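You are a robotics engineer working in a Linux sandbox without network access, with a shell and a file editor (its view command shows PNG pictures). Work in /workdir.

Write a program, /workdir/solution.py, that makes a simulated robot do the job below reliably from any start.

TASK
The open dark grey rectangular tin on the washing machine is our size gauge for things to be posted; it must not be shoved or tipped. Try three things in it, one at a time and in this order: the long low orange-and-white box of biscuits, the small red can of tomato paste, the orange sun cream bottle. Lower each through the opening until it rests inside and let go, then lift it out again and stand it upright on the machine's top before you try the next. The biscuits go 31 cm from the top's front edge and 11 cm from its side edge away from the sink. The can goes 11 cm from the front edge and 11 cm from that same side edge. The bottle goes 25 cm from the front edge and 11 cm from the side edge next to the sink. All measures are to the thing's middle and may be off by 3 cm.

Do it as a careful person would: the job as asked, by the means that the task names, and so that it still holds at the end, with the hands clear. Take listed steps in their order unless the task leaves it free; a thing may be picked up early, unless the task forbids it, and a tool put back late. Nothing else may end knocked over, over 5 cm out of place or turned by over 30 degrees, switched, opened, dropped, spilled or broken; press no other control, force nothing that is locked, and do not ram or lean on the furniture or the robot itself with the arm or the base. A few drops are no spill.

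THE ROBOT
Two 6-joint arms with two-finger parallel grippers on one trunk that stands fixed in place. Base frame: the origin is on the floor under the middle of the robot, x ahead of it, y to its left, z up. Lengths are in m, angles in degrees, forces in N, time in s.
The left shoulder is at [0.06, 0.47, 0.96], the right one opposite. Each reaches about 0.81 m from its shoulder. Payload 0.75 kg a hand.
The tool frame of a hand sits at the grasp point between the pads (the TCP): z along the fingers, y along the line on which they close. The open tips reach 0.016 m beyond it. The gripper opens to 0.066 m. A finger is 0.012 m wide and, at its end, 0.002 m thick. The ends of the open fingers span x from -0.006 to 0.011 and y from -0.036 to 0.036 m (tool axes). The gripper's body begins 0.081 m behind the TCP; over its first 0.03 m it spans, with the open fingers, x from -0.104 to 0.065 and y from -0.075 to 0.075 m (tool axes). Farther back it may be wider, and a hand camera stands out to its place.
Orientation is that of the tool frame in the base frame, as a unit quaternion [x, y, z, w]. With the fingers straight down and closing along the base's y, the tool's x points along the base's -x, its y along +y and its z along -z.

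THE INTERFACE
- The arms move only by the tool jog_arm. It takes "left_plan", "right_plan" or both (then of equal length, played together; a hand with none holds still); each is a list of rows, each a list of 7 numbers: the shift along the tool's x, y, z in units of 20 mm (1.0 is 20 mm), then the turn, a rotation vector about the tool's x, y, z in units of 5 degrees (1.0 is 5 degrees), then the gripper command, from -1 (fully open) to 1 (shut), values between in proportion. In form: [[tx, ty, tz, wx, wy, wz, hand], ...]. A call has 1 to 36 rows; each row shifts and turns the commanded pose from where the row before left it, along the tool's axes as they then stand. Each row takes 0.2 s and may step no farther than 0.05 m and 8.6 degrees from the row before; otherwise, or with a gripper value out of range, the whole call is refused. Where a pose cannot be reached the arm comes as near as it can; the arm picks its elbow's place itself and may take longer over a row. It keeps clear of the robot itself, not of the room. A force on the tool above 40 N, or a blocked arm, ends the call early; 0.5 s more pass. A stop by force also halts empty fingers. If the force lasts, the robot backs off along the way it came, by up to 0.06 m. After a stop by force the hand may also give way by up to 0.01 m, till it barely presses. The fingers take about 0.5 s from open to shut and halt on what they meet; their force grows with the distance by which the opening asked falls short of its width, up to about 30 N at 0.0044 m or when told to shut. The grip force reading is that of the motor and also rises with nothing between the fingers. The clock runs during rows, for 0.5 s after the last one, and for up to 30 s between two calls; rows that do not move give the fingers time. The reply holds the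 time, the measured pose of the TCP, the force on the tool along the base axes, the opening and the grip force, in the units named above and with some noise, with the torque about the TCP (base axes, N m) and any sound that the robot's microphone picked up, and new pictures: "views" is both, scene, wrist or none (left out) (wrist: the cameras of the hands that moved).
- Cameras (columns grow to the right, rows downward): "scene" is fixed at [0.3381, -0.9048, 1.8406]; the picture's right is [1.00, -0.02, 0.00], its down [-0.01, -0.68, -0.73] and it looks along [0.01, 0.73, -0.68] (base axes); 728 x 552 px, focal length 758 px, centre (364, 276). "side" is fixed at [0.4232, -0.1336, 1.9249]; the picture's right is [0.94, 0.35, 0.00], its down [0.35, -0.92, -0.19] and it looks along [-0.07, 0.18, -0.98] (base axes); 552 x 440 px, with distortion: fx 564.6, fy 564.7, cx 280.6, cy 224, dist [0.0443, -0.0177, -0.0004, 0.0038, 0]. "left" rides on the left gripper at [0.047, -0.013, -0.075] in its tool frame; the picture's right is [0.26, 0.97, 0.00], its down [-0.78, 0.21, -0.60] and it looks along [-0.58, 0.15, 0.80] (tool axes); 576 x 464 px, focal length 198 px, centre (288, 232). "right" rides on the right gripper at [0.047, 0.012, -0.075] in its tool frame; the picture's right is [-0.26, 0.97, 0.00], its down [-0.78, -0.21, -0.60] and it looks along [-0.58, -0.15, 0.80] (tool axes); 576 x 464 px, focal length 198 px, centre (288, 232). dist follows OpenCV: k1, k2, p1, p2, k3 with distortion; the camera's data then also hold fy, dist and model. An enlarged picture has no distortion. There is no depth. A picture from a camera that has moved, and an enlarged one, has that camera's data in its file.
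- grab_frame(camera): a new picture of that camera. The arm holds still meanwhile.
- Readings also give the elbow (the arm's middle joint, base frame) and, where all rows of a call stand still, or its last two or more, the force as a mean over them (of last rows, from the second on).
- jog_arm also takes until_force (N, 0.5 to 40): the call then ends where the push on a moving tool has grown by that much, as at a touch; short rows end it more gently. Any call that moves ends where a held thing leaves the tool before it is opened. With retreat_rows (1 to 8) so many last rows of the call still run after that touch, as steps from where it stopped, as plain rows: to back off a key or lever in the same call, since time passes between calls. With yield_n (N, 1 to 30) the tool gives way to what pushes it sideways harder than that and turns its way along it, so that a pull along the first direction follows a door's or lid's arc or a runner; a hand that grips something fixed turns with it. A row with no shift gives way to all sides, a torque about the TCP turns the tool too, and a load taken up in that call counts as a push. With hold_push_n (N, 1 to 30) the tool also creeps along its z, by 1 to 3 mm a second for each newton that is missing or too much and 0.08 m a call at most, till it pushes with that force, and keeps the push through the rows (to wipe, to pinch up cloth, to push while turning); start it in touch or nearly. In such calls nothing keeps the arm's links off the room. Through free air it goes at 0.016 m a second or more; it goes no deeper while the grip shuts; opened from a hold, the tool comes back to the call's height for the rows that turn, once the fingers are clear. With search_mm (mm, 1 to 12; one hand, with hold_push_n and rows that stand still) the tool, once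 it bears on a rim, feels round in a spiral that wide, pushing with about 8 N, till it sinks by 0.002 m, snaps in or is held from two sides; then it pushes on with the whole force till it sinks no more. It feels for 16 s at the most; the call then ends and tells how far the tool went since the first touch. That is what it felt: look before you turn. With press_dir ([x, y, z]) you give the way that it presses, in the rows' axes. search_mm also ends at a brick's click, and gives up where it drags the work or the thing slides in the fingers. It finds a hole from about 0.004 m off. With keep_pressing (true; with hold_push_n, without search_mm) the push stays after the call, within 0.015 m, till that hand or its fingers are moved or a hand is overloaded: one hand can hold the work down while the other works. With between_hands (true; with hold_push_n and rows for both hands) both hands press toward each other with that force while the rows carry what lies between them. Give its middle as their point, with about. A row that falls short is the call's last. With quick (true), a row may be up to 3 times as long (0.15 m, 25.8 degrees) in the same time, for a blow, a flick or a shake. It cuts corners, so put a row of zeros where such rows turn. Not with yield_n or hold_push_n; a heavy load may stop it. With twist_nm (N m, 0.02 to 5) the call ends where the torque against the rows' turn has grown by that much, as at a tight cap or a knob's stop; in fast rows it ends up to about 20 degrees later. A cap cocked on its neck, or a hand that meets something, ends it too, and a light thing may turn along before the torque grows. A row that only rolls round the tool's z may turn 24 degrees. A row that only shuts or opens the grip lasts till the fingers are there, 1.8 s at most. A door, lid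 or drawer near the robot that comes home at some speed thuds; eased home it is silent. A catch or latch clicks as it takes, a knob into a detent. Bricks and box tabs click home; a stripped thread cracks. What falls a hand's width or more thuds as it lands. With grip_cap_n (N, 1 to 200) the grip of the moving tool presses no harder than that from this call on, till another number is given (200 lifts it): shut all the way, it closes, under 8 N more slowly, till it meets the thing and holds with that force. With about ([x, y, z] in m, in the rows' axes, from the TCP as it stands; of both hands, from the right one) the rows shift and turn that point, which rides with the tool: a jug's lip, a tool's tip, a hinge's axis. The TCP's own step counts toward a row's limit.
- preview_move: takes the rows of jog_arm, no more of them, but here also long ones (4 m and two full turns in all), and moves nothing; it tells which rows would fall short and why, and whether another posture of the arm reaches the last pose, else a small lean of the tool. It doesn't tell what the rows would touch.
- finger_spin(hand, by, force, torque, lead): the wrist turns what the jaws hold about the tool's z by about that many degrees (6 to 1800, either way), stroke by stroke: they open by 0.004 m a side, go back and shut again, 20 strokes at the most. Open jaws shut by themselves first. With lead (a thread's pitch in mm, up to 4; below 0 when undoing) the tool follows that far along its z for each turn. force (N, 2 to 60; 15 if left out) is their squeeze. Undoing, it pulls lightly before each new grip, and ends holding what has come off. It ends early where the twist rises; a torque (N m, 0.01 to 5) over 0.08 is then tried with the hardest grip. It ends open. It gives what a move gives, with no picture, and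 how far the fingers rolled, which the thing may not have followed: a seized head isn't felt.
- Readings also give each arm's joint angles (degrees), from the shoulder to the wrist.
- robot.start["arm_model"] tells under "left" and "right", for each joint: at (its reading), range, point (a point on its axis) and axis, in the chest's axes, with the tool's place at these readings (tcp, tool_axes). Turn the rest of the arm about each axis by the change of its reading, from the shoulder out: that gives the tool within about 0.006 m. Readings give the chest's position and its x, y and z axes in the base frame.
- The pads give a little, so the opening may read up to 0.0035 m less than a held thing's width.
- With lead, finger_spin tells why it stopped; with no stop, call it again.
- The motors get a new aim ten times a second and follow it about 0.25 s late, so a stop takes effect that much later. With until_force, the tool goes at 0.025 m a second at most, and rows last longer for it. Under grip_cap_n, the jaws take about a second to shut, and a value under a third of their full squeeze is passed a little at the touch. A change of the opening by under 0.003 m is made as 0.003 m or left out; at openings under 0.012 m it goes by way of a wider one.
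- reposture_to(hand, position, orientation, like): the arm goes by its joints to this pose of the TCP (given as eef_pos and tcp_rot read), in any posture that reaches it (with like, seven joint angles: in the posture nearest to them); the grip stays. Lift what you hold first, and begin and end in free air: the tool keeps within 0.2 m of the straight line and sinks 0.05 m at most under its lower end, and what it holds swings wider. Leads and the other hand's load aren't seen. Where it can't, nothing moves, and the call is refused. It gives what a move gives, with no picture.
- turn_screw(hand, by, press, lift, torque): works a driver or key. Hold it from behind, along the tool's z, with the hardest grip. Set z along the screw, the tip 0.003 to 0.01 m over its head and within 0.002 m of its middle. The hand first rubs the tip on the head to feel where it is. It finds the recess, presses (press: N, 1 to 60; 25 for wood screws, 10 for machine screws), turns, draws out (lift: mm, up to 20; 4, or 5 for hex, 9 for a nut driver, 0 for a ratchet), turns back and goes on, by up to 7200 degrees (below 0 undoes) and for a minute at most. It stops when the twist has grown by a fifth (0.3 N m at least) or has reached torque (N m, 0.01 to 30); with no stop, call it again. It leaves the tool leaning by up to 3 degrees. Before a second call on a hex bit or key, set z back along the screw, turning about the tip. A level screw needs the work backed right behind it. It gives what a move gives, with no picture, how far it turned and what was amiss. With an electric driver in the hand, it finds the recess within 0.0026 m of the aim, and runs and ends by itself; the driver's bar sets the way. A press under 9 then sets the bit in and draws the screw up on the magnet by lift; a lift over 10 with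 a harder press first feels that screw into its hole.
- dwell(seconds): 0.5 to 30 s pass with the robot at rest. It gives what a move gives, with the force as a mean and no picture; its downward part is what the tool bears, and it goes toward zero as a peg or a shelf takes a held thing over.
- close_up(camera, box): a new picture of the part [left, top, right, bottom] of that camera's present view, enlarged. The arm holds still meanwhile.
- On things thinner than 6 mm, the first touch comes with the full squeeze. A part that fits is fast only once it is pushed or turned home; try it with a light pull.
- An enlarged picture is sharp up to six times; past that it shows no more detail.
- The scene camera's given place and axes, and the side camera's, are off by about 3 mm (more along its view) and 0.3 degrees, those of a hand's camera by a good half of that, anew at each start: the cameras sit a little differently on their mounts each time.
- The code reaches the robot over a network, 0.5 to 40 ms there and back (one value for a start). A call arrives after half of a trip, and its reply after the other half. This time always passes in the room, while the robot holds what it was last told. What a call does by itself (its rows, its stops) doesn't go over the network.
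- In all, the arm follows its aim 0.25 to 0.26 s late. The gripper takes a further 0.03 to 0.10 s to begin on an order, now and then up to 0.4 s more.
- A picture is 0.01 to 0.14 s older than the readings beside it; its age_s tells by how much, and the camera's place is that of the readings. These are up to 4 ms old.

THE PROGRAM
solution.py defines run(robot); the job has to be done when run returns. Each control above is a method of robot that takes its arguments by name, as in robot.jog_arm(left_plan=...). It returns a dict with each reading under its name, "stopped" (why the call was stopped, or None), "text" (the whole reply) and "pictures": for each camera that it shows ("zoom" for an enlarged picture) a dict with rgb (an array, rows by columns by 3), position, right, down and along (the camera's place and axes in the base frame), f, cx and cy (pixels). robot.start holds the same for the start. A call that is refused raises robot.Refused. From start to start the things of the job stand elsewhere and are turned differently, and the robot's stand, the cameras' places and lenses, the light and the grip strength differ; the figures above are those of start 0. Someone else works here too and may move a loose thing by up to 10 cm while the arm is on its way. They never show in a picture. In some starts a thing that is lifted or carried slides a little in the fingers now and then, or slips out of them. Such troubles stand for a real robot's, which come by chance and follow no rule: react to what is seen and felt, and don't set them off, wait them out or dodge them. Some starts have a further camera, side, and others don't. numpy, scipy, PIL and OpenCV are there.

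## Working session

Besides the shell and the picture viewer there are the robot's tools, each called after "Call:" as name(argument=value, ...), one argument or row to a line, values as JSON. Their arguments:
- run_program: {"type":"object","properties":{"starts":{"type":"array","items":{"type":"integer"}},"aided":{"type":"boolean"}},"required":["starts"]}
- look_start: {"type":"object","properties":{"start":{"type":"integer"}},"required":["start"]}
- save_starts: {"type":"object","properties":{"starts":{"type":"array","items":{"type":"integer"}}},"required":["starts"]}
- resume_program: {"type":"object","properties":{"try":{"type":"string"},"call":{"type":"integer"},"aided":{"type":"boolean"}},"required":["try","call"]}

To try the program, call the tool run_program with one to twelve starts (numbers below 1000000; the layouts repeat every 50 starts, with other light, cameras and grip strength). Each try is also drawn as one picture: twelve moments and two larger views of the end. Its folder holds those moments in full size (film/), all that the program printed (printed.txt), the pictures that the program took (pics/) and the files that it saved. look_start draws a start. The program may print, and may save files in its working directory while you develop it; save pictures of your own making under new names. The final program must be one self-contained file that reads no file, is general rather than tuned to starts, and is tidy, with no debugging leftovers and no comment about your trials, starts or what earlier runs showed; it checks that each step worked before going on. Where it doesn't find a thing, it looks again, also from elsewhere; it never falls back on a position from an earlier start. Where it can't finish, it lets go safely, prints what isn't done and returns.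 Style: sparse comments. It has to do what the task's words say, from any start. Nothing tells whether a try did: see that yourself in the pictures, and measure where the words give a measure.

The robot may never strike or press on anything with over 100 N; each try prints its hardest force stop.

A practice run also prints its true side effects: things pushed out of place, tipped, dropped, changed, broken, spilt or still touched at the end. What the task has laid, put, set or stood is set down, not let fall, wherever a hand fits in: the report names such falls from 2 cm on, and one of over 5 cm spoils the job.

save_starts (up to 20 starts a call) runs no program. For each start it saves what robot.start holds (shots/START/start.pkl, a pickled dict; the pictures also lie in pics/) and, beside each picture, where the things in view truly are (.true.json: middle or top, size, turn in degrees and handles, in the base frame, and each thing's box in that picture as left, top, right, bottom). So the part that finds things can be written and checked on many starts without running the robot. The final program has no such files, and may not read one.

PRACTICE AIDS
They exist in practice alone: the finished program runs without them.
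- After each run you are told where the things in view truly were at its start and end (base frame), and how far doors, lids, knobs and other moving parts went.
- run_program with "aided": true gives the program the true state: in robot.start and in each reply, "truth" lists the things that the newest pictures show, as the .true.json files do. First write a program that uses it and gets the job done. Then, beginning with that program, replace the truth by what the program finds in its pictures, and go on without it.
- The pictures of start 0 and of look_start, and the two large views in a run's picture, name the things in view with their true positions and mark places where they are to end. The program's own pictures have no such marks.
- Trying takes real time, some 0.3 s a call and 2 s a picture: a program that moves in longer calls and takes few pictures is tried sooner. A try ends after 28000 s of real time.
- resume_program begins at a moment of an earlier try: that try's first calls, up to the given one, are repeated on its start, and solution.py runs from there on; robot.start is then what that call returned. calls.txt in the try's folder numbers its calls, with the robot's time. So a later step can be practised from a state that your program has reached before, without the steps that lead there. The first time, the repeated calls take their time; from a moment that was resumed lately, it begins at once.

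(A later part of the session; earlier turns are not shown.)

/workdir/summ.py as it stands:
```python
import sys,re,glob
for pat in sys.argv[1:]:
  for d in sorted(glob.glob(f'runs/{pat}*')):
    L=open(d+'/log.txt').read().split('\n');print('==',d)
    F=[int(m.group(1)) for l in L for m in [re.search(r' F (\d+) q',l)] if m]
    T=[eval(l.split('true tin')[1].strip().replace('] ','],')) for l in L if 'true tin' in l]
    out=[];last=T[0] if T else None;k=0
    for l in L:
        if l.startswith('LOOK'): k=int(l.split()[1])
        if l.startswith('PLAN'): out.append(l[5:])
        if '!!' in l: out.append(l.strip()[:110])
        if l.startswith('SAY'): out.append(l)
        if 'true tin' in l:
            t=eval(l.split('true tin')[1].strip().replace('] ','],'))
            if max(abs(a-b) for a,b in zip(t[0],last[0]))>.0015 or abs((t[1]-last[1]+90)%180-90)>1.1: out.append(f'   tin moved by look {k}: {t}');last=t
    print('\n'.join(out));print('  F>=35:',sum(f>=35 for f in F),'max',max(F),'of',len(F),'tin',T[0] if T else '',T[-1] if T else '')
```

Call:
run_program(
  starts=[15,1,2,3,4,5,6,8],
  aided=true,
)

```text
start 15: the program ran to its end; ended at 557 s after 620 calls; force stops 14, the hardest at 40 N; side effects: none; picture: runs/013_start15/film.png
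truly, at the start (base frame, m): box of biscuits middle [0.474, 0.309, 0.857], turned -90.0 degrees; dark box top [0.526, 0.05, 0.824], turned 26.0 degrees; washer top top [0.504, 0.074, 0.82], turned 180.0 degrees; tin middle [0.506, -0.174, 0.855], turned -14.0 degrees; sun cream bottle middle [0.39, -0.174, 0.895], turned -92.0 degrees; biscuit tin middle [0.526, 0.05, 0.87], turned 26.0 degrees; washing machine soap drawer middle [0.323, 0.252, 0.714], slid to 0.0 (shut 0.0, open 0.15); washing machine programme dial middle [0.248, 0.059, 0.724], turned to 0.0 degrees (shut 0.0, open 315.0); washing machine cold wash key middle [0.258, -0.058, 0.695], slid to -0.0 (shut 0.0, open 0.003)
truly, at the end (base frame, m): box of biscuits middle [0.576, 0.257, 0.857], turned -20.0 degrees; dark box top [0.526, 0.05, 0.824], turned 26.0 degrees; washer top top [0.504, 0.074, 0.82], turned 180.0 degrees; tin middle [0.376, 0.254, 0.855], turned 120.0 degrees; sun cream bottle middle [0.514, -0.102, 0.895], turned 6.0 degrees
truly, parts that move: washing machine soap drawer slides from 0 (shut) to 150 (open) mm: 0 at the start, 0 to 0 on the way, 0 at the end; washing machine programme dial turns from 0 (shut) to 315 (open) degrees: 0 at the start, 0 to 0 on the way, 0 at the end; washing machine cold wash key slides from 0 (shut) to 3 (open) mm: -0 at the start, -0 to -0 on the way, -0 at the end; drinking water tap lever turns from 0 (shut) to 80 (open) degrees: 0 at the start, 0 to 0 on the way, 0 at the end; washer water valve turns from 0 (shut) to 90 (open) degrees: 90 at the start, 90 to 90 on the way, 90 at the end
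All three were tried in the tin and stand at their places.

start 1: the program ran to its end; ended at 581 s after 641 calls; force stops 3, the hardest at 40 N; side effects: none; picture: runs/013_start1/film.png
truly, at the start (base frame, m): box of biscuits middle [0.464, 0.308, 0.857], turned -90.0 degrees; dark box top [0.489, 0.107, 0.824], turned -108.0 degrees; washer top top [0.504, 0.125, 0.82], turned -180.0 degrees; tin middle [0.533, -0.076, 0.855], turned 89.0 degrees; sun cream bottle middle [0.44, -0.06, 0.895], turned 14.0 degrees; biscuit tin middle [0.489, 0.107, 0.87], turned -108.0 degrees; washing machine soap drawer middle [0.323, 0.302, 0.714], slid to 0.0 (shut 0.0, open 0.15); washing machine no-spin key middle [0.258, -0.043, 0.695], slid to -0.0 (shut 0.0, open 0.003); washing machine start key middle [0.258, -0.079, 0.695], slid to -0.0 (shut 0.0, open 0.003); washing machine cold wash key middle [0.258, -0.007, 0.695], slid to -0.0 (shut 0.0, open 0.003); washing machine power key middle [0.258, -0.115, 0.695], slid to -0.0 (shut 0.0, open 0.003); washing machine programme dial middle [0.248, 0.11, 0.724], turned to 0.0 degrees (shut 0.0, open 315.0); drinking water tap lever middle [0.535, -0.37, 0.926], turned to 0.0 degrees (shut 0.0, open 80.0); box of cocoa middle [0.685, 0.12, 0.877], turned -180.0 degrees
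truly, at the end (base frame, m): box of biscuits middle [0.575, 0.302, 0.857], turned -8.0 degrees; dark box top [0.489, 0.107, 0.824], turned -108.0 degrees; washer top top [0.504, 0.125, 0.82], turned -180.0 degrees; tin middle [0.374, 0.307, 0.855], turned -148.0 degrees; sun cream bottle middle [0.513, -0.053, 0.895], turned 14.0 degrees; washing machine programme dial middle [0.248, 0.11, 0.724], turned to 0.0 degrees (shut 0.0, open 315.0)
truly, parts that move: washing machine soap drawer slides from 0 (shut) to 150 (open) mm: 0 at the start, 0 to 0 on the way, 0 at the end; washing machine no-spin key slides from 0 (shut) to 3 (open) mm: -0 at the start, -0 to -0 on the way, -0 at the end; washing machine start key slides from 0 (shut) to 3 (open) mm: -0 at the start, -0 to -0 on the way, -0 at the end; washing machine cold wash key slides from 0 (shut) to 3 (open) mm: -0 at the start, -0 to -0 on the way, -0 at the end; washing machine power key slides from 0 (shut) to 3 (open) mm: -0 at the start, -0 to -0 on the way, -0 at the end; washing machine programme dial turns from 0 (shut) to 315 (open) degrees: 0 at the start, 0 to 0 on the way, 0 at the end; drinking water tap lever turns from 0 (shut) to 80 (open) degrees: 0 at the start, 0 to 0 on the way, 0 at the end; washer water valve turns from 0 (shut) to 90 (open) degrees: 90 at the start, 90 to 90 on the way, 90 at the end
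All three were tried in the tin and stand at their places.

start 2: the program ran to its end; ended at 572 s after 664 calls; force stops 4, the hardest at 40 N; side effects: none; picture: runs/013_start2/film.png
truly, at the start (base frame, m): box of biscuits middle [0.466, 0.253, 0.857], turned -90.0 degrees; dark box top [0.489, -0.011, 0.824], turned 97.0 degrees; washer top top [0.504, 0.024, 0.82], turned 180.0 degrees; tin middle [0.545, -0.165, 0.855], turned 95.0 degrees; sun cream bottle middle [0.385, -0.181, 0.895], turned 127.0 degrees; biscuit tin middle [0.489, -0.011, 0.87], turned 97.0 degrees; washing machine programme dial middle [0.248, 0.009, 0.724], turned to 0.0 degrees (shut 0.0, open 315.0); washing machine cold wash key middle [0.258, -0.108, 0.695], slid to -0.0 (shut 0.0, open 0.003); washing machine no-spin key middle [0.258, -0.144, 0.695], slid to -0.0 (shut 0.0, open 0.003); washing machine start key middle [0.258, -0.18, 0.695], slid to -0.0 (shut 0.0, open 0.003); washing machine power key middle [0.258, -0.216, 0.695], slid to -0.0 (shut 0.0, open 0.003); washing machine soap drawer middle [0.323, 0.202, 0.714], slid to 0.0 (shut 0.0, open 0.15)
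truly, at the end (base frame, m): box of biscuits middle [0.575, 0.21, 0.857], turned -27.0 degrees; dark box top [0.489, -0.011, 0.824], turned 97.0 degrees; washer top top [0.504, 0.024, 0.82], turned 180.0 degrees; tin middle [0.375, 0.208, 0.855], turned 64.0 degrees; sun cream bottle middle [0.514, -0.155, 0.895], turned 114.0 degrees
truly, parts that move: washing machine programme dial turns from 0 (shut) to 315 (open) degrees: 0 at the start, 0 to 0 on the way, 0 at the end; washing machine cold wash key slides from 0 (shut) to 3 (open) mm: -0 at the start, -0 to -0 on the way, -0 at the end; washing machine no-spin key slides from 0 (shut) to 3 (open) mm: -0 at the start, -0 to -0 on the way, -0 at the end; washing machine start key slides from 0 (shut) to 3 (open) mm: -0 at the start, -0 to -0 on the way, -0 at the end; washing machine power key slides from 0 (shut) to 3 (open) mm: -0 at the start, -0 to -0 on the way, -0 at the end; washing machine soap drawer slides from 0 (shut) to 150 (open) mm: 0 at the start, 0 to 0 on the way, 0 at the end; drinking water tap lever turns from 0 (shut) to 80 (open) degrees: 0 at the start, 0 to 0 on the way, 0 at the end; washer water valve turns from 0 (shut) to 90 (open) degrees: 90 at the start, 90 to 90 on the way, 90 at the end
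Starting afresh with the biscuits: things stand otherwise than planned for.
Starting afresh with the bottle: the bottle slipped out of the fingers.
All three were tried in the tin and stand at their places.

start 3: the program ran to its end; ended at 552 s after 420 calls; force stops 0; side effects: none; picture: runs/013_start3/film.png
truly, at the start (base frame, m): box of biscuits middle [0.469, 0.282, 0.857], turned -90.0 degrees; dark box top [0.413, 0.047, 0.824], turned -33.0 degrees; washer top top [0.504, 0.074, 0.82], turned -180.0 degrees; tin middle [0.55, -0.175, 0.855], turned 83.0 degrees; sun cream bottle middle [0.286, -0.143, 0.895], turned -110.0 degrees; biscuit tin middle [0.413, 0.047, 0.87], turned -33.0 degrees; washing machine programme dial middle [0.248, 0.059, 0.724], turned to 0.0 degrees (shut 0.0, open 315.0); washing machine soap drawer middle [0.323, 0.252, 0.714], slid to 0.0 (shut 0.0, open 0.15); washing machine cold wash key middle [0.258, -0.058, 0.695], slid to -0.0 (shut 0.0, open 0.003); box of cocoa middle [0.66, 0.07, 0.877], turned -180.0 degrees
truly, at the end (base frame, m): box of biscuits middle [0.571, 0.256, 0.857], turned -74.0 degrees; dark box top [0.41, 0.048, 0.824], turned -33.0 degrees; washer top top [0.504, 0.074, 0.82], turned -180.0 degrees; tin middle [0.367, 0.051, 0.866], turned -141.0 degrees; sun cream bottle middle [0.286, -0.143, 0.895], turned -110.0 degrees; biscuit tin middle [0.41, 0.048, 0.87], turned -33.0 degrees; washing machine programme dial middle [0.248, 0.059, 0.724], turned to 0.0 degrees (shut 0.0, open 315.0); washing machine cold wash key middle [0.258, -0.058, 0.695], slid to -0.0 (shut 0.0, open 0.003); box of cocoa middle [0.66, 0.07, 0.877], turned -180.0 degrees
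truly, parts that move: washing machine programme dial turns from 0 (shut) to 315 (open) degrees: 0 at the start, 0 to 0 on the way, 0 at the end; washing machine soap drawer slides from 0 (shut) to 150 (open) mm: 0 at the start, 0 to 0 on the way, 0 at the end; washing machine cold wash key slides from 0 (shut) to 3 (open) mm: -0 at the start, -0 to -0 on the way, -0 at the end; washing machine no-spin key slides from 0 (shut) to 3 (open) mm: -0 at the start, -0 to -0 on the way, -0 at the end; washing machine start key slides from 0 (shut) to 3 (open) mm: -0 at the start, -0 to -0 on the way, -0 at the end; washing machine power key slides from 0 (shut) to 3 (open) mm: -0 at the start, -0 to -0 on the way, -0 at the end; drinking water tap lever turns from 0 (shut) to 80 (open) degrees: 0 at the start, 0 to 0 on the way, 0 at the end
Starting afresh with the can: the can slipped out of the fingers.
Starting afresh with the can: no safe way to take the can.
Starting afresh with the can: no safe way to take the can.
Starting afresh with the can: no safe way to take the can.
Starting afresh with the can: no safe way to take the can.
route
    truly, wound = inverse(self.reading) @ self.pose(), self.wound(1)
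                                                        ~~~~~~~~~~^^^
  File "solution.py", line 1081, in wound
    share = np.clip((self.press() + (0.016 if way > 0 else 0.003)) / 0.02, *sorted((0, 1.2 * way)))
                     ~~~~~~~~~~^^
  File "solution.py", line 1027, in press
    torques = np.linalg.solve(wrist, (wrist @ wrist.T + 0.05 ** 2 * np.eye(3)) @ self.force)
    r = gufunc(a, b, signature=signature)
    raise LinAlgError("Singular matrix")
numpy.linalg.LinAlgError: Singular matrix

start 4: the program ran to its end; ended at 565 s after 635 calls; force stops 1, the hardest at 40 N; side effects: none; picture: runs/013_start4/film.png
truly, at the start (base frame, m): box of biscuits middle [0.49, 0.342, 0.857], turned -90.0 degrees; dark box top [0.375, 0.087, 0.824], turned 175.0 degrees; washer top top [0.554, 0.125, 0.82], turned -180.0 degrees; tin middle [0.361, -0.033, 0.855], turned -150.0 degrees; sun cream bottle middle [0.362, -0.127, 0.895], turned 75.0 degrees; biscuit tin middle [0.375, 0.087, 0.87], turned 175.0 degrees; washing machine programme dial middle [0.298, 0.11, 0.724], turned to 0.0 degrees (shut 0.0, open 315.0); washing machine soap drawer middle [0.373, 0.302, 0.714], slid to 0.0 (shut 0.0, open 0.15); washing machine no-spin key middle [0.308, -0.043, 0.695], slid to -0.0 (shut 0.0, open 0.003); washing machine start key middle [0.308, -0.079, 0.695], slid to -0.0 (shut 0.0, open 0.003); washing machine cold wash key middle [0.308, -0.007, 0.695], slid to -0.0 (shut 0.0, open 0.003); washing machine power key middle [0.308, -0.115, 0.695], slid to -0.0 (shut 0.0, open 0.003)
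truly, at the end (base frame, m): box of biscuits middle [0.622, 0.299, 0.857], turned -15.0 degrees; dark box top [0.379, 0.071, 0.824], turned 172.0 degrees; washer top top [0.554, 0.125, 0.82], turned -180.0 degrees; tin middle [0.425, 0.304, 0.855], turned -60.0 degrees; sun cream bottle middle [0.56, -0.056, 0.895], turned 60.0 degrees; biscuit tin middle [0.379, 0.071, 0.87], turned 172.0 degrees
truly, parts that move: washing machine programme dial turns from 0 (shut) to 315 (open) degrees: 0 at the start, 0 to 0 on the way, 0 at the end; washing machine soap drawer slides from 0 (shut) to 150 (open) mm: 0 at the start, 0 to 0 on the way, 0 at the end; washing machine no-spin key slides from 0 (shut) to 3 (open) mm: -0 at the start, -0 to -0 on the way, -0 at the end; washing machine start key slides from 0 (shut) to 3 (open) mm: -0 at the start, -0 to -0 on the way, -0 at the end; washing machine cold wash key slides from 0 (shut) to 3 (open) mm: -0 at the start, -0 to -0 on the way, -0 at the end; washing machine power key slides from 0 (shut) to 3 (open) mm: -0 at the start, -0 to -0 on the way, -0 at the end; drinking water tap lever turns from 0 (shut) to 80 (open) degrees: 0 at the start, 0 to 0 on the way, 0 at the end; washer water valve turns from 0 (shut) to 90 (open) degrees: 90 at the start, 90 to 90 on the way, 90 at the end
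Trying again: the left hand met something 0.013 m early.
All three were tried in the tin and stand at their places.

start 5: the program ran to its end; ended at 613 s after 654 calls; force stops 4, the hardest at 40 N; side effects: none; picture: runs/013_start5/film.png
truly, at the start (base frame, m): box of biscuits middle [0.47, 0.26, 0.857], turned -90.0 degrees; dark box top [0.473, 0.061, 0.824], turned -31.0 degrees; washer top top [0.554, 0.074, 0.82], turned 180.0 degrees; tin middle [0.53, -0.131, 0.855], turned -146.0 degrees; sun cream bottle middle [0.449, -0.183, 0.895], turned 94.0 degrees; biscuit tin middle [0.473, 0.061, 0.87], turned -31.0 degrees; washing machine programme dial middle [0.298, 0.059, 0.724], turned to 0.0 degrees (shut 0.0, open 315.0); washing machine soap drawer middle [0.373, 0.252, 0.714], slid to 0.0 (shut 0.0, open 0.15); washing machine cold wash key middle [0.308, -0.058, 0.695], slid to -0.0 (shut 0.0, open 0.003); washing machine no-spin key middle [0.308, -0.094, 0.695], slid to -0.0 (shut 0.0, open 0.003); washing machine start key middle [0.308, -0.13, 0.695], slid to -0.0 (shut 0.0, open 0.003); washing machine power key middle [0.308, -0.166, 0.695], slid to -0.0 (shut 0.0, open 0.003)
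truly, at the end (base frame, m): box of biscuits middle [0.622, 0.257, 0.857], turned -32.0 degrees; dark box top [0.473, 0.061, 0.824], turned -31.0 degrees; washer top top [0.554, 0.074, 0.82], turned 180.0 degrees; tin middle [0.425, 0.254, 0.855], turned -5.0 degrees; sun cream bottle middle [0.564, -0.103, 0.895], turned 176.0 degrees
truly, parts that move: washing machine programme dial turns from 0 (shut) to 315 (open) degrees: 0 at the start, 0 to 0 on the way, 0 at the end; washing machine soap drawer slides from 0 (shut) to 150 (open) mm: 0 at the start, 0 to 0 on the way, 0 at the end; washing machine cold wash key slides from 0 (shut) to 3 (open) mm: -0 at the start, -0 to -0 on the way, -0 at the end; washing machine no-spin key slides from 0 (shut) to 3 (open) mm: -0 at the start, -0 to -0 on the way, -0 at the end; washing machine start key slides from 0 (shut) to 3 (open) mm: -0 at the start, -0 to -0 on the way, -0 at the end; washing machine power key slides from 0 (shut) to 3 (open) mm: -0 at the start, -0 to -0 on the way, -0 at the end; drinking water tap lever turns from 0 (shut) to 80 (open) degrees: 0 at the start, 0 to 0 on the way, 0 at the end
Starting afresh with the biscuits: things stand otherwise than planned for.
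All three were tried in the tin and stand at their places.

start 6: the program ran to its end; ended at 647 s after 678 calls; force stops 5, the hardest at 40 N; side effects: none; picture: runs/013_start6/film.png
truly, at the start (base frame, m): box of biscuits middle [0.456, 0.246, 0.857], turned -90.0 degrees; dark box top [0.521, 0.05, 0.824], turned 146.0 degrees; washer top top [0.504, 0.074, 0.82], turned 180.0 degrees; tin middle [0.482, -0.189, 0.855], turned -57.0 degrees; sun cream bottle middle [0.338, -0.112, 0.895], turned -138.0 degrees; biscuit tin middle [0.521, 0.05, 0.87], turned 146.0 degrees; washing machine soap drawer middle [0.323, 0.252, 0.714], slid to 0.0 (shut 0.0, open 0.15); washing machine programme dial middle [0.248, 0.059, 0.724], turned to 0.0 degrees (shut 0.0, open 315.0); washing machine cold wash key middle [0.258, -0.058, 0.695], slid to -0.0 (shut 0.0, open 0.003); washing machine no-spin key middle [0.258, -0.094, 0.695], slid to -0.0 (shut 0.0, open 0.003); washing machine start key middle [0.258, -0.13, 0.695], slid to -0.0 (shut 0.0, open 0.003); washing machine power key middle [0.258, -0.166, 0.695], slid to -0.0 (shut 0.0, open 0.003)
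truly, at the end (base frame, m): box of biscuits middle [0.577, 0.258, 0.857], turned -29.0 degrees; dark box top [0.521, 0.05, 0.824], turned 146.0 degrees; washer top top [0.504, 0.074, 0.82], turned 180.0 degrees; tin middle [0.375, 0.257, 0.855], turned 45.0 degrees; sun cream bottle middle [0.516, -0.102, 0.895], turned -108.0 degrees
truly, parts that move: washing machine soap drawer slides from 0 (shut) to 150 (open) mm: 0 at the start, 0 to 0 on the way, 0 at the end; washing machine programme dial turns from 0 (shut) to 315 (open) degrees: 0 at the start, 0 to 0 on the way, 0 at the end; washing machine cold wash key slides from 0 (shut) to 3 (open) mm: -0 at the start, -0 to -0 on the way, -0 at the end; washing machine no-spin key slides from 0 (shut) to 3 (open) mm: -0 at the start, -0 to -0 on the way, -0 at the end; washing machine start key slides from 0 (shut) to 3 (open) mm: -0 at the start, -0 to -0 on the way, -0 at the end; washing machine power key slides from 0 (shut) to 3 (open) mm: -0 at the start, -0 to -0 on the way, -0 at the end; drinking water tap lever turns from 0 (shut) to 80 (open) degrees: 0 at the start, 0 to 0 on the way, 0 at the end; washer water valve turns from 0 (shut) to 90 (open) degrees: 90 at the start, 90 to 90 on the way, 90 at the end
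Starting afresh with the can: the can slipped out of the fingers.
All three were tried in the tin and stand at their places.

start 8: the program ran to its end; ended at 574 s after 629 calls; force stops 1, the hardest at 40 N; side effects: none; picture: runs/013_start8/film.png
truly, at the start (base frame, m): box of biscuits middle [0.508, 0.274, 0.857], turned -90.0 degrees; dark box top [0.49, 0.035, 0.824], turned 111.0 degrees; washer top top [0.554, 0.074, 0.82], turned 180.0 degrees; tin middle [0.551, -0.16, 0.855], turned -122.0 degrees; sun cream bottle middle [0.373, -0.14, 0.895], turned 134.0 degrees; biscuit tin middle [0.49, 0.035, 0.87], turned 111.0 degrees; washing machine programme dial middle [0.298, 0.059, 0.724], turned to 0.0 degrees (shut 0.0, open 315.0); washing machine soap drawer middle [0.373, 0.252, 0.714], slid to 0.0 (shut 0.0, open 0.15); washing machine cold wash key middle [0.308, -0.058, 0.695], slid to -0.0 (shut 0.0, open 0.003); washing machine no-spin key middle [0.308, -0.094, 0.695], slid to -0.0 (shut 0.0, open 0.003); washing machine start key middle [0.308, -0.13, 0.695], slid to -0.0 (shut 0.0, open 0.003); washing machine power key middle [0.308, -0.166, 0.695], slid to -0.0 (shut 0.0, open 0.003)
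truly, at the end (base frame, m): box of biscuits middle [0.622, 0.249, 0.857], turned -4.0 degrees; dark box top [0.49, 0.035, 0.824], turned 111.0 degrees; washer top top [0.554, 0.074, 0.82], turned 180.0 degrees; tin middle [0.425, 0.252, 0.855], turned -15.0 degrees; sun cream bottle middle [0.564, -0.106, 0.895], turned 125.0 degrees
truly, parts that move: washing machine programme dial turns from 0 (shut) to 315 (open) degrees: 0 at the start, 0 to 0 on the way, 0 at the end; washing machine soap drawer slides from 0 (shut) to 150 (open) mm: 0 at the start, 0 to 0 on the way, 0 at the end; washing machine cold wash key slides from 0 (shut) to 3 (open) mm: -0 at the start, -0 to -0 on the way, -0 at the end; washing machine no-spin key slides from 0 (shut) to 3 (open) mm: -0 at the start, -0 to -0 on the way, -0 at the end; washing machine start key slides from 0 (shut) to 3 (open) mm: -0 at the start, -0 to -0 on the way, -0 at the end; washing machine power key slides from 0 (shut) to 3 (open) mm: -0 at the start, -0 to -0 on the way, -0 at the end; drinking water tap lever turns from 0 (shut) to 80 (open) degrees: 0 at the start, 0 to 0 on the way, 0 at the end; washer water valve turns from 0 (shut) to 90 (open) degrees: 90 at the start, 90 to 90 on the way, 90 at the end
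Starting afresh with the can: things stand otherwise than planned for.
All three were tried in the tin and stand at their places.
```

```bash
cd /workdir; python3 summ.py 013_start3 013_start4 | cut -c1-120; for s in 2 3 6; do echo "--- $s"; n=$(grep -n "slipped" runs/013_start$s/log.txt | head -1 | cut -d: -f1); sed -n "$((n-9)),$((n+4))p" runs/013_start$s/log.txt | cut -c1-200; done
```

```text
== runs/013_start3
c18 t46 biscuits tin left cost 11.5 roll 1 pitch 2 depth 17
c119 t141 biscuits goal left cost 12.2 roll 3 pitch 1 depth 15
c205 t204 can tin right cost 6.2 roll 1 pitch 10 depth 22
c297 t302 can goal left cost 1.5 roll 0 pitch 3 depth 22
!! call 349 stopped in row 1 (left hand): the held thing left the tool; the commanded pose is now the measured
SAY c349 Starting afresh with the can: the can slipped out of the fingers.
   tin moved by look 36: ([0.41, 0.048, 0.87], -33.0)
c367 t414 can halfway left cost 413.4 roll -1 pitch 59 depth 19
SAY c367 Starting afresh with the can: no safe way to take the can.
c385 t459 can halfway left cost 407.1 roll -1 pitch 59 depth 20
SAY c385 Starting afresh with the can: no safe way to take the can.
c403 t506 can halfway left cost 437.7 roll -1 pitch 59 depth 19
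SAY c403 Starting afresh with the can: no safe way to take the can.
c420 t552 can halfway left cost 379.6 roll -2 pitch 62 depth 18
SAY c420 Starting afresh with the can: no safe way to take the can.
SAY c420 route
  F>=35: 7 max 37 of 215 tin ([0.413, 0.047, 0.87], -33.0) ([0.41, 0.048, 0.87], -33.0)
== runs/013_start4
c17 t47 biscuits tin left cost 11.6 roll -0 pitch 0 depth 18
   tin moved by look 10: ([0.376, 0.08, 0.87], 174.0)
SAY c110 Trying again: the left hand met something 0.013 m early.
   tin moved by look 11: ([0.378, 0.075, 0.87], 173.0)
   tin moved by look 18: ([0.379, 0.071, 0.87], 172.0)
c188 t188 biscuits goal left cost 13.3 roll 1 pitch 5 depth 19
c274 t262 can tin left cost 5.8 roll 2 pitch 9 depth 21
c363 t332 can goal left cost 1.2 roll 0 pitch 2 depth 23
c447 t392 bottle tin left cost 3.6 roll -0 pitch 34 depth 54
!! call 489 stopped in row 15 (left hand): the force on the tool passed its limit at 40 N (the readings are fr
c543 t478 bottle goal right cost 3.4 roll -0 pitch 32 depth 52
SAY c635 All three were tried in the tin and stand at their places.
  F>=35: 7 max 37 of 360 tin ([0.375, 0.087, 0.87], 175.0) ([0.379, 0.071, 0.87], 172.0)
--- 2
    c464 t401.8 r n1 tcp [ 379.3 -180.   932. ] lag [ 0.3  0.7  6.   0.5 -0.2 -0. ] str 0.397 w 66.0 gf 0 F 7 q 7.0 109.0 tau -2.2 2.2 P 6
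    c465 t402.5 r n1 tcp [ 379.9 -179.7  930.1] lag [ 1.1  0.4  6.1  0.4 -0.1 -0.1] str 0.396 w 66.0 gf 0 F 7 q 7.3 109.0 tau -2.0 2.0 P 5
    c466 t403.2 r n1 tcp [ 380.  -179.6  928.6] lag [ 1.8  0.1  6.6  0.4 -0.1 -0.1] str 0.395 w 66.0 gf 0 F 8 q 7.3 109.2 tau -2.3 2.6 P 6
  crept to -0.3 (0.0) in 4, off [ 0.9 -0.4  0.  -0.1  0.1 -0. ]
    c467 t405.4 r n7 tcp [ 380.1 -179.1  927.8] lag [ 2.   0.5  5.8  0.6 -0.3 -0.2] str 0.395 w 43.5 gf 32 F 4 q 7.4 109.4 tau -1.5 0.4 P 2
  creep from 0.0 to 25.0
    c468 t406.1 r n1 tcp [ 378.2 -180.3  929. ] lag [ -3.3  -3.3 -16.8  -1.2   2.1  -0.3] str 0.402 w 43.5 gf 33 F 11 q 7.4 108.9 tau 4.2 -3.0 P -16
    c469 t407.1 r n1 tcp [ 382.2 -178.1  956.8] lag [ -1.3  -2.4 -14.   -1.1   1.7  -0.3] str 0.413 w 45.5 gf 0 F 9 q 5.6 105.8 tau 3.3 -2.8 P -14
  crept to 29.0 (25.0) in 2, off [ 2.1  1.  -0.  -0.2 -0.  -0. ]
SAY c470 Starting afresh with the bottle: the bottle slipped out of the fingers.
    c471 t409.4 r n3 tcp [ 382.2 -177.4  962.4] lag [-1.3 -1.7 -8.4 -0.6  1.1 -0.4] str 0.413 w 40.8 gf 0 F 4 q 4.9 105.6 tau 1.8 -1.0 P -8
    c472 t414.0 r n20 tcp [ 125.7 -226.1 1143.8] lag [ 1.1  2.5 -6.  -0.9  0.  -0.1] str 0.462 w 40.8 gf 0 F 9 q -17.8 92.3 tau 2.7 -2.8 P -7
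LOOK 54 c475 t415.0 cpu 4.9 side   | top 21/1.00 | tin 24/0.99 e(-5 2 -0 -0.1d) | bis 20/0.99 e(-5 3 0 -0.4d) | can 9/0.92 e(-5 2 0) | bot 12/0.72 e(-5 3 -0) | coc 16/0.90 e(-6 2 -0 -0.2d)
     clear 100.0 true tin [0.489, -0.011, 0.87] 97.0
--- 3
    c342 t362.2 l n1 tcp [410.4  39.9 911.8] lag [ -1.    2.3 -23.4   2.    1.5   0.1] str 0.601 w 54.1 gf 33 F 19 q 57.1 26.4 tau 6.0 -1.0 P -25
  crept to 32.1 (25.0) in 3, off [ 1.  -1.3 -0.   0.  -0.1  0.1]
LOOK 35 c346 t363.2 cpu 0.1 left [ 0.1  0.1  0.2  0.   0.  -0. ] 11/0.88  G[al 0 lev 9 roll -7.8 pitch -0.7] | top 16/0.99 | tin 15/0.99 e(-4 -2 -0 -0.0d) | bis 21/0.95 e(-2 -2 0 -0.4d) | can* 5/0.87 
     clear 28.7 true tin [0.413, 0.047, 0.87] -33.0
  creep from 32.7 to 108.0
    c347 t364.4 l n1 tcp [409.   40.9 933.6] lag [ -0.6   1.3 -26.7   2.3   1.5   0.1] str 0.602 w 54.1 gf 32 F 11 q 55.0 26.1 tau 5.3 -3.4 P -24
    c348 t365.1 l n1 tcp [408.1  41.8 960.2] lag [ -0.2   0.  -25.1   2.1   1.5  -0.1] str 0.602 w 54.4 gf 0 F 8 q 53.1 24.6 tau 4.2 -2.4 P -20
   !! call 349 stopped in row 1 (left hand): the held thing left the tool; the commanded pose is now the measured one []
    c349 t366.4 l n1 tcp [407.3  43.2 982.4] lag [0. 0. 0. 0. 0. 0.] str 0.602 w 0.0 gf 26 F 26 q 51.6 23.2 tau -1.3 -2.6 P -2
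SAY c349 Starting afresh with the can: the can slipped out of the fingers.
    c350 t368.2 l n3 tcp [407.1  43.2 982.5] lag [-0.2  0.1  0.1  0.   0.   0. ] str 0.602 w 11.9 gf 0 F 7 q 51.3 23.6 tau 0.3 0.7 P -4
    c352 t382.9 l n68 tcp [ 124.1  227.  1149. ] lag [-0.7 -1.7 -1.  -0.2 -0.8  0. ] str 0.464 w 11.9 gf 0 F 15 q -17.4 91.5 tau 2.8 1.6 P -4
LOOK 36 c355 t384.0 cpu 4.9 side   | top 19/0.99 | tin 25/0.97 e(-3 -2 -0 -0.1d) | bis 21/0.96 e(-2 -2 0 -0.4d) | can 11/0.89 e(-4 -2 1) | bot 12/0.77 e(-6 -1 -0) | coc 16/0.99 e(-3 -2 0 -0.3d)
     clear 100.0 true tin [0.41, 0.048, 0.87] -33.0
--- 6
    c389 t368.6 l n45 tcp [ 383.9  256.6 1021.2] lag [ 1.8  0.3 -7.   0.   0.6 -0. ] str 0.491 w 53.4 gf 20 F 20 q 12.2 83.1 tau 5.5 0.6 P -14
LOOK 45 c393 t369.6 cpu 0.2 left [ 1.2  0.5 -1.4  0.3 -0.1  0.1] 22/0.92  G[al 1 lev 16 roll -8.1 pitch -10.4] | top 24/0.99 | tin 17/0.93 e(2 1 -0 0.3d) | bis 28/0.94 e(1 1 0 0.5d) | can* 2/0.77 e(2 
     clear -2.2 true tin [0.521, 0.05, 0.87] 146.0
  creep from 139.9 to 25.0
    c394 t370.8 l n1 tcp [381.7 258.8 996.6] lag [ 1.4  2.2  0.3 -0.5  0.1  0.1] str 0.477 w 53.4 gf 20 F 12 q 12.2 87.5 tau 2.1 1.2 P -6
    c395 t371.7 l n1 tcp [381.4 257.  980.1] lag [ 1.3  2.4  8.7 -1.1 -0.9  0.1] str 0.466 w 53.0 gf 20 F 5 q 12.2 90.5 tau -1.2 1.5 P 2
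    c396 t372.4 l n1 tcp [380.4 254.3 957.3] lag [ 0.8  0.2 10.9 -0.9 -1.2  0.1] str 0.458 w 45.4 gf 0 F 6 q 13.7 92.9 tau -2.0 1.9 P 4
   !! call 397 stopped in row 1 (left hand): the held thing left the tool; the commanded pose is now the measured one []
    c397 t373.2 l n1 tcp [380.3 254.  954.2] lag [0. 0. 0. 0. 0. 0.] str 0.458 w 0.0 gf 19 F 7 q 14.0 93.2 tau 0.6 -1.7 P -4
SAY c397 Starting afresh with the can: the can slipped out of the fingers.
    c398 t374.5 l n3 tcp [380.7 253.8 954.1] lag [ 0.4 -0.2 -0.1 -0.  -0.1  0. ] str 0.458 w 12.0 gf 0 F 6 q 14.0 93.2 tau 0.8 0.8 P -3
    c399 t380.3 l n26 tcp [ 123.7  224.8 1146.6] lag [-0.9 -3.7 -3.5  0.4 -0.8  0.3] str 0.465 w 12.0 gf 0 F 15 q -17.1 91.1 tau 3.1 1.3 P -4
LOOK 46 c402 t381.3 cpu 5.1 side   | top 21/1.00 | tin 20/0.98 e(2 1 -0 0.4d) | bis 21/0.95 e(1 1 0 0.4d) | can 15/0.83 e(2 0 2) | bot 12/0.71 e(3 2 0) | coc 17/0.80 e(2 2 1 0.1d)
     clear 100.0 true tin [0.521, 0.05, 0.87] 146.0
```

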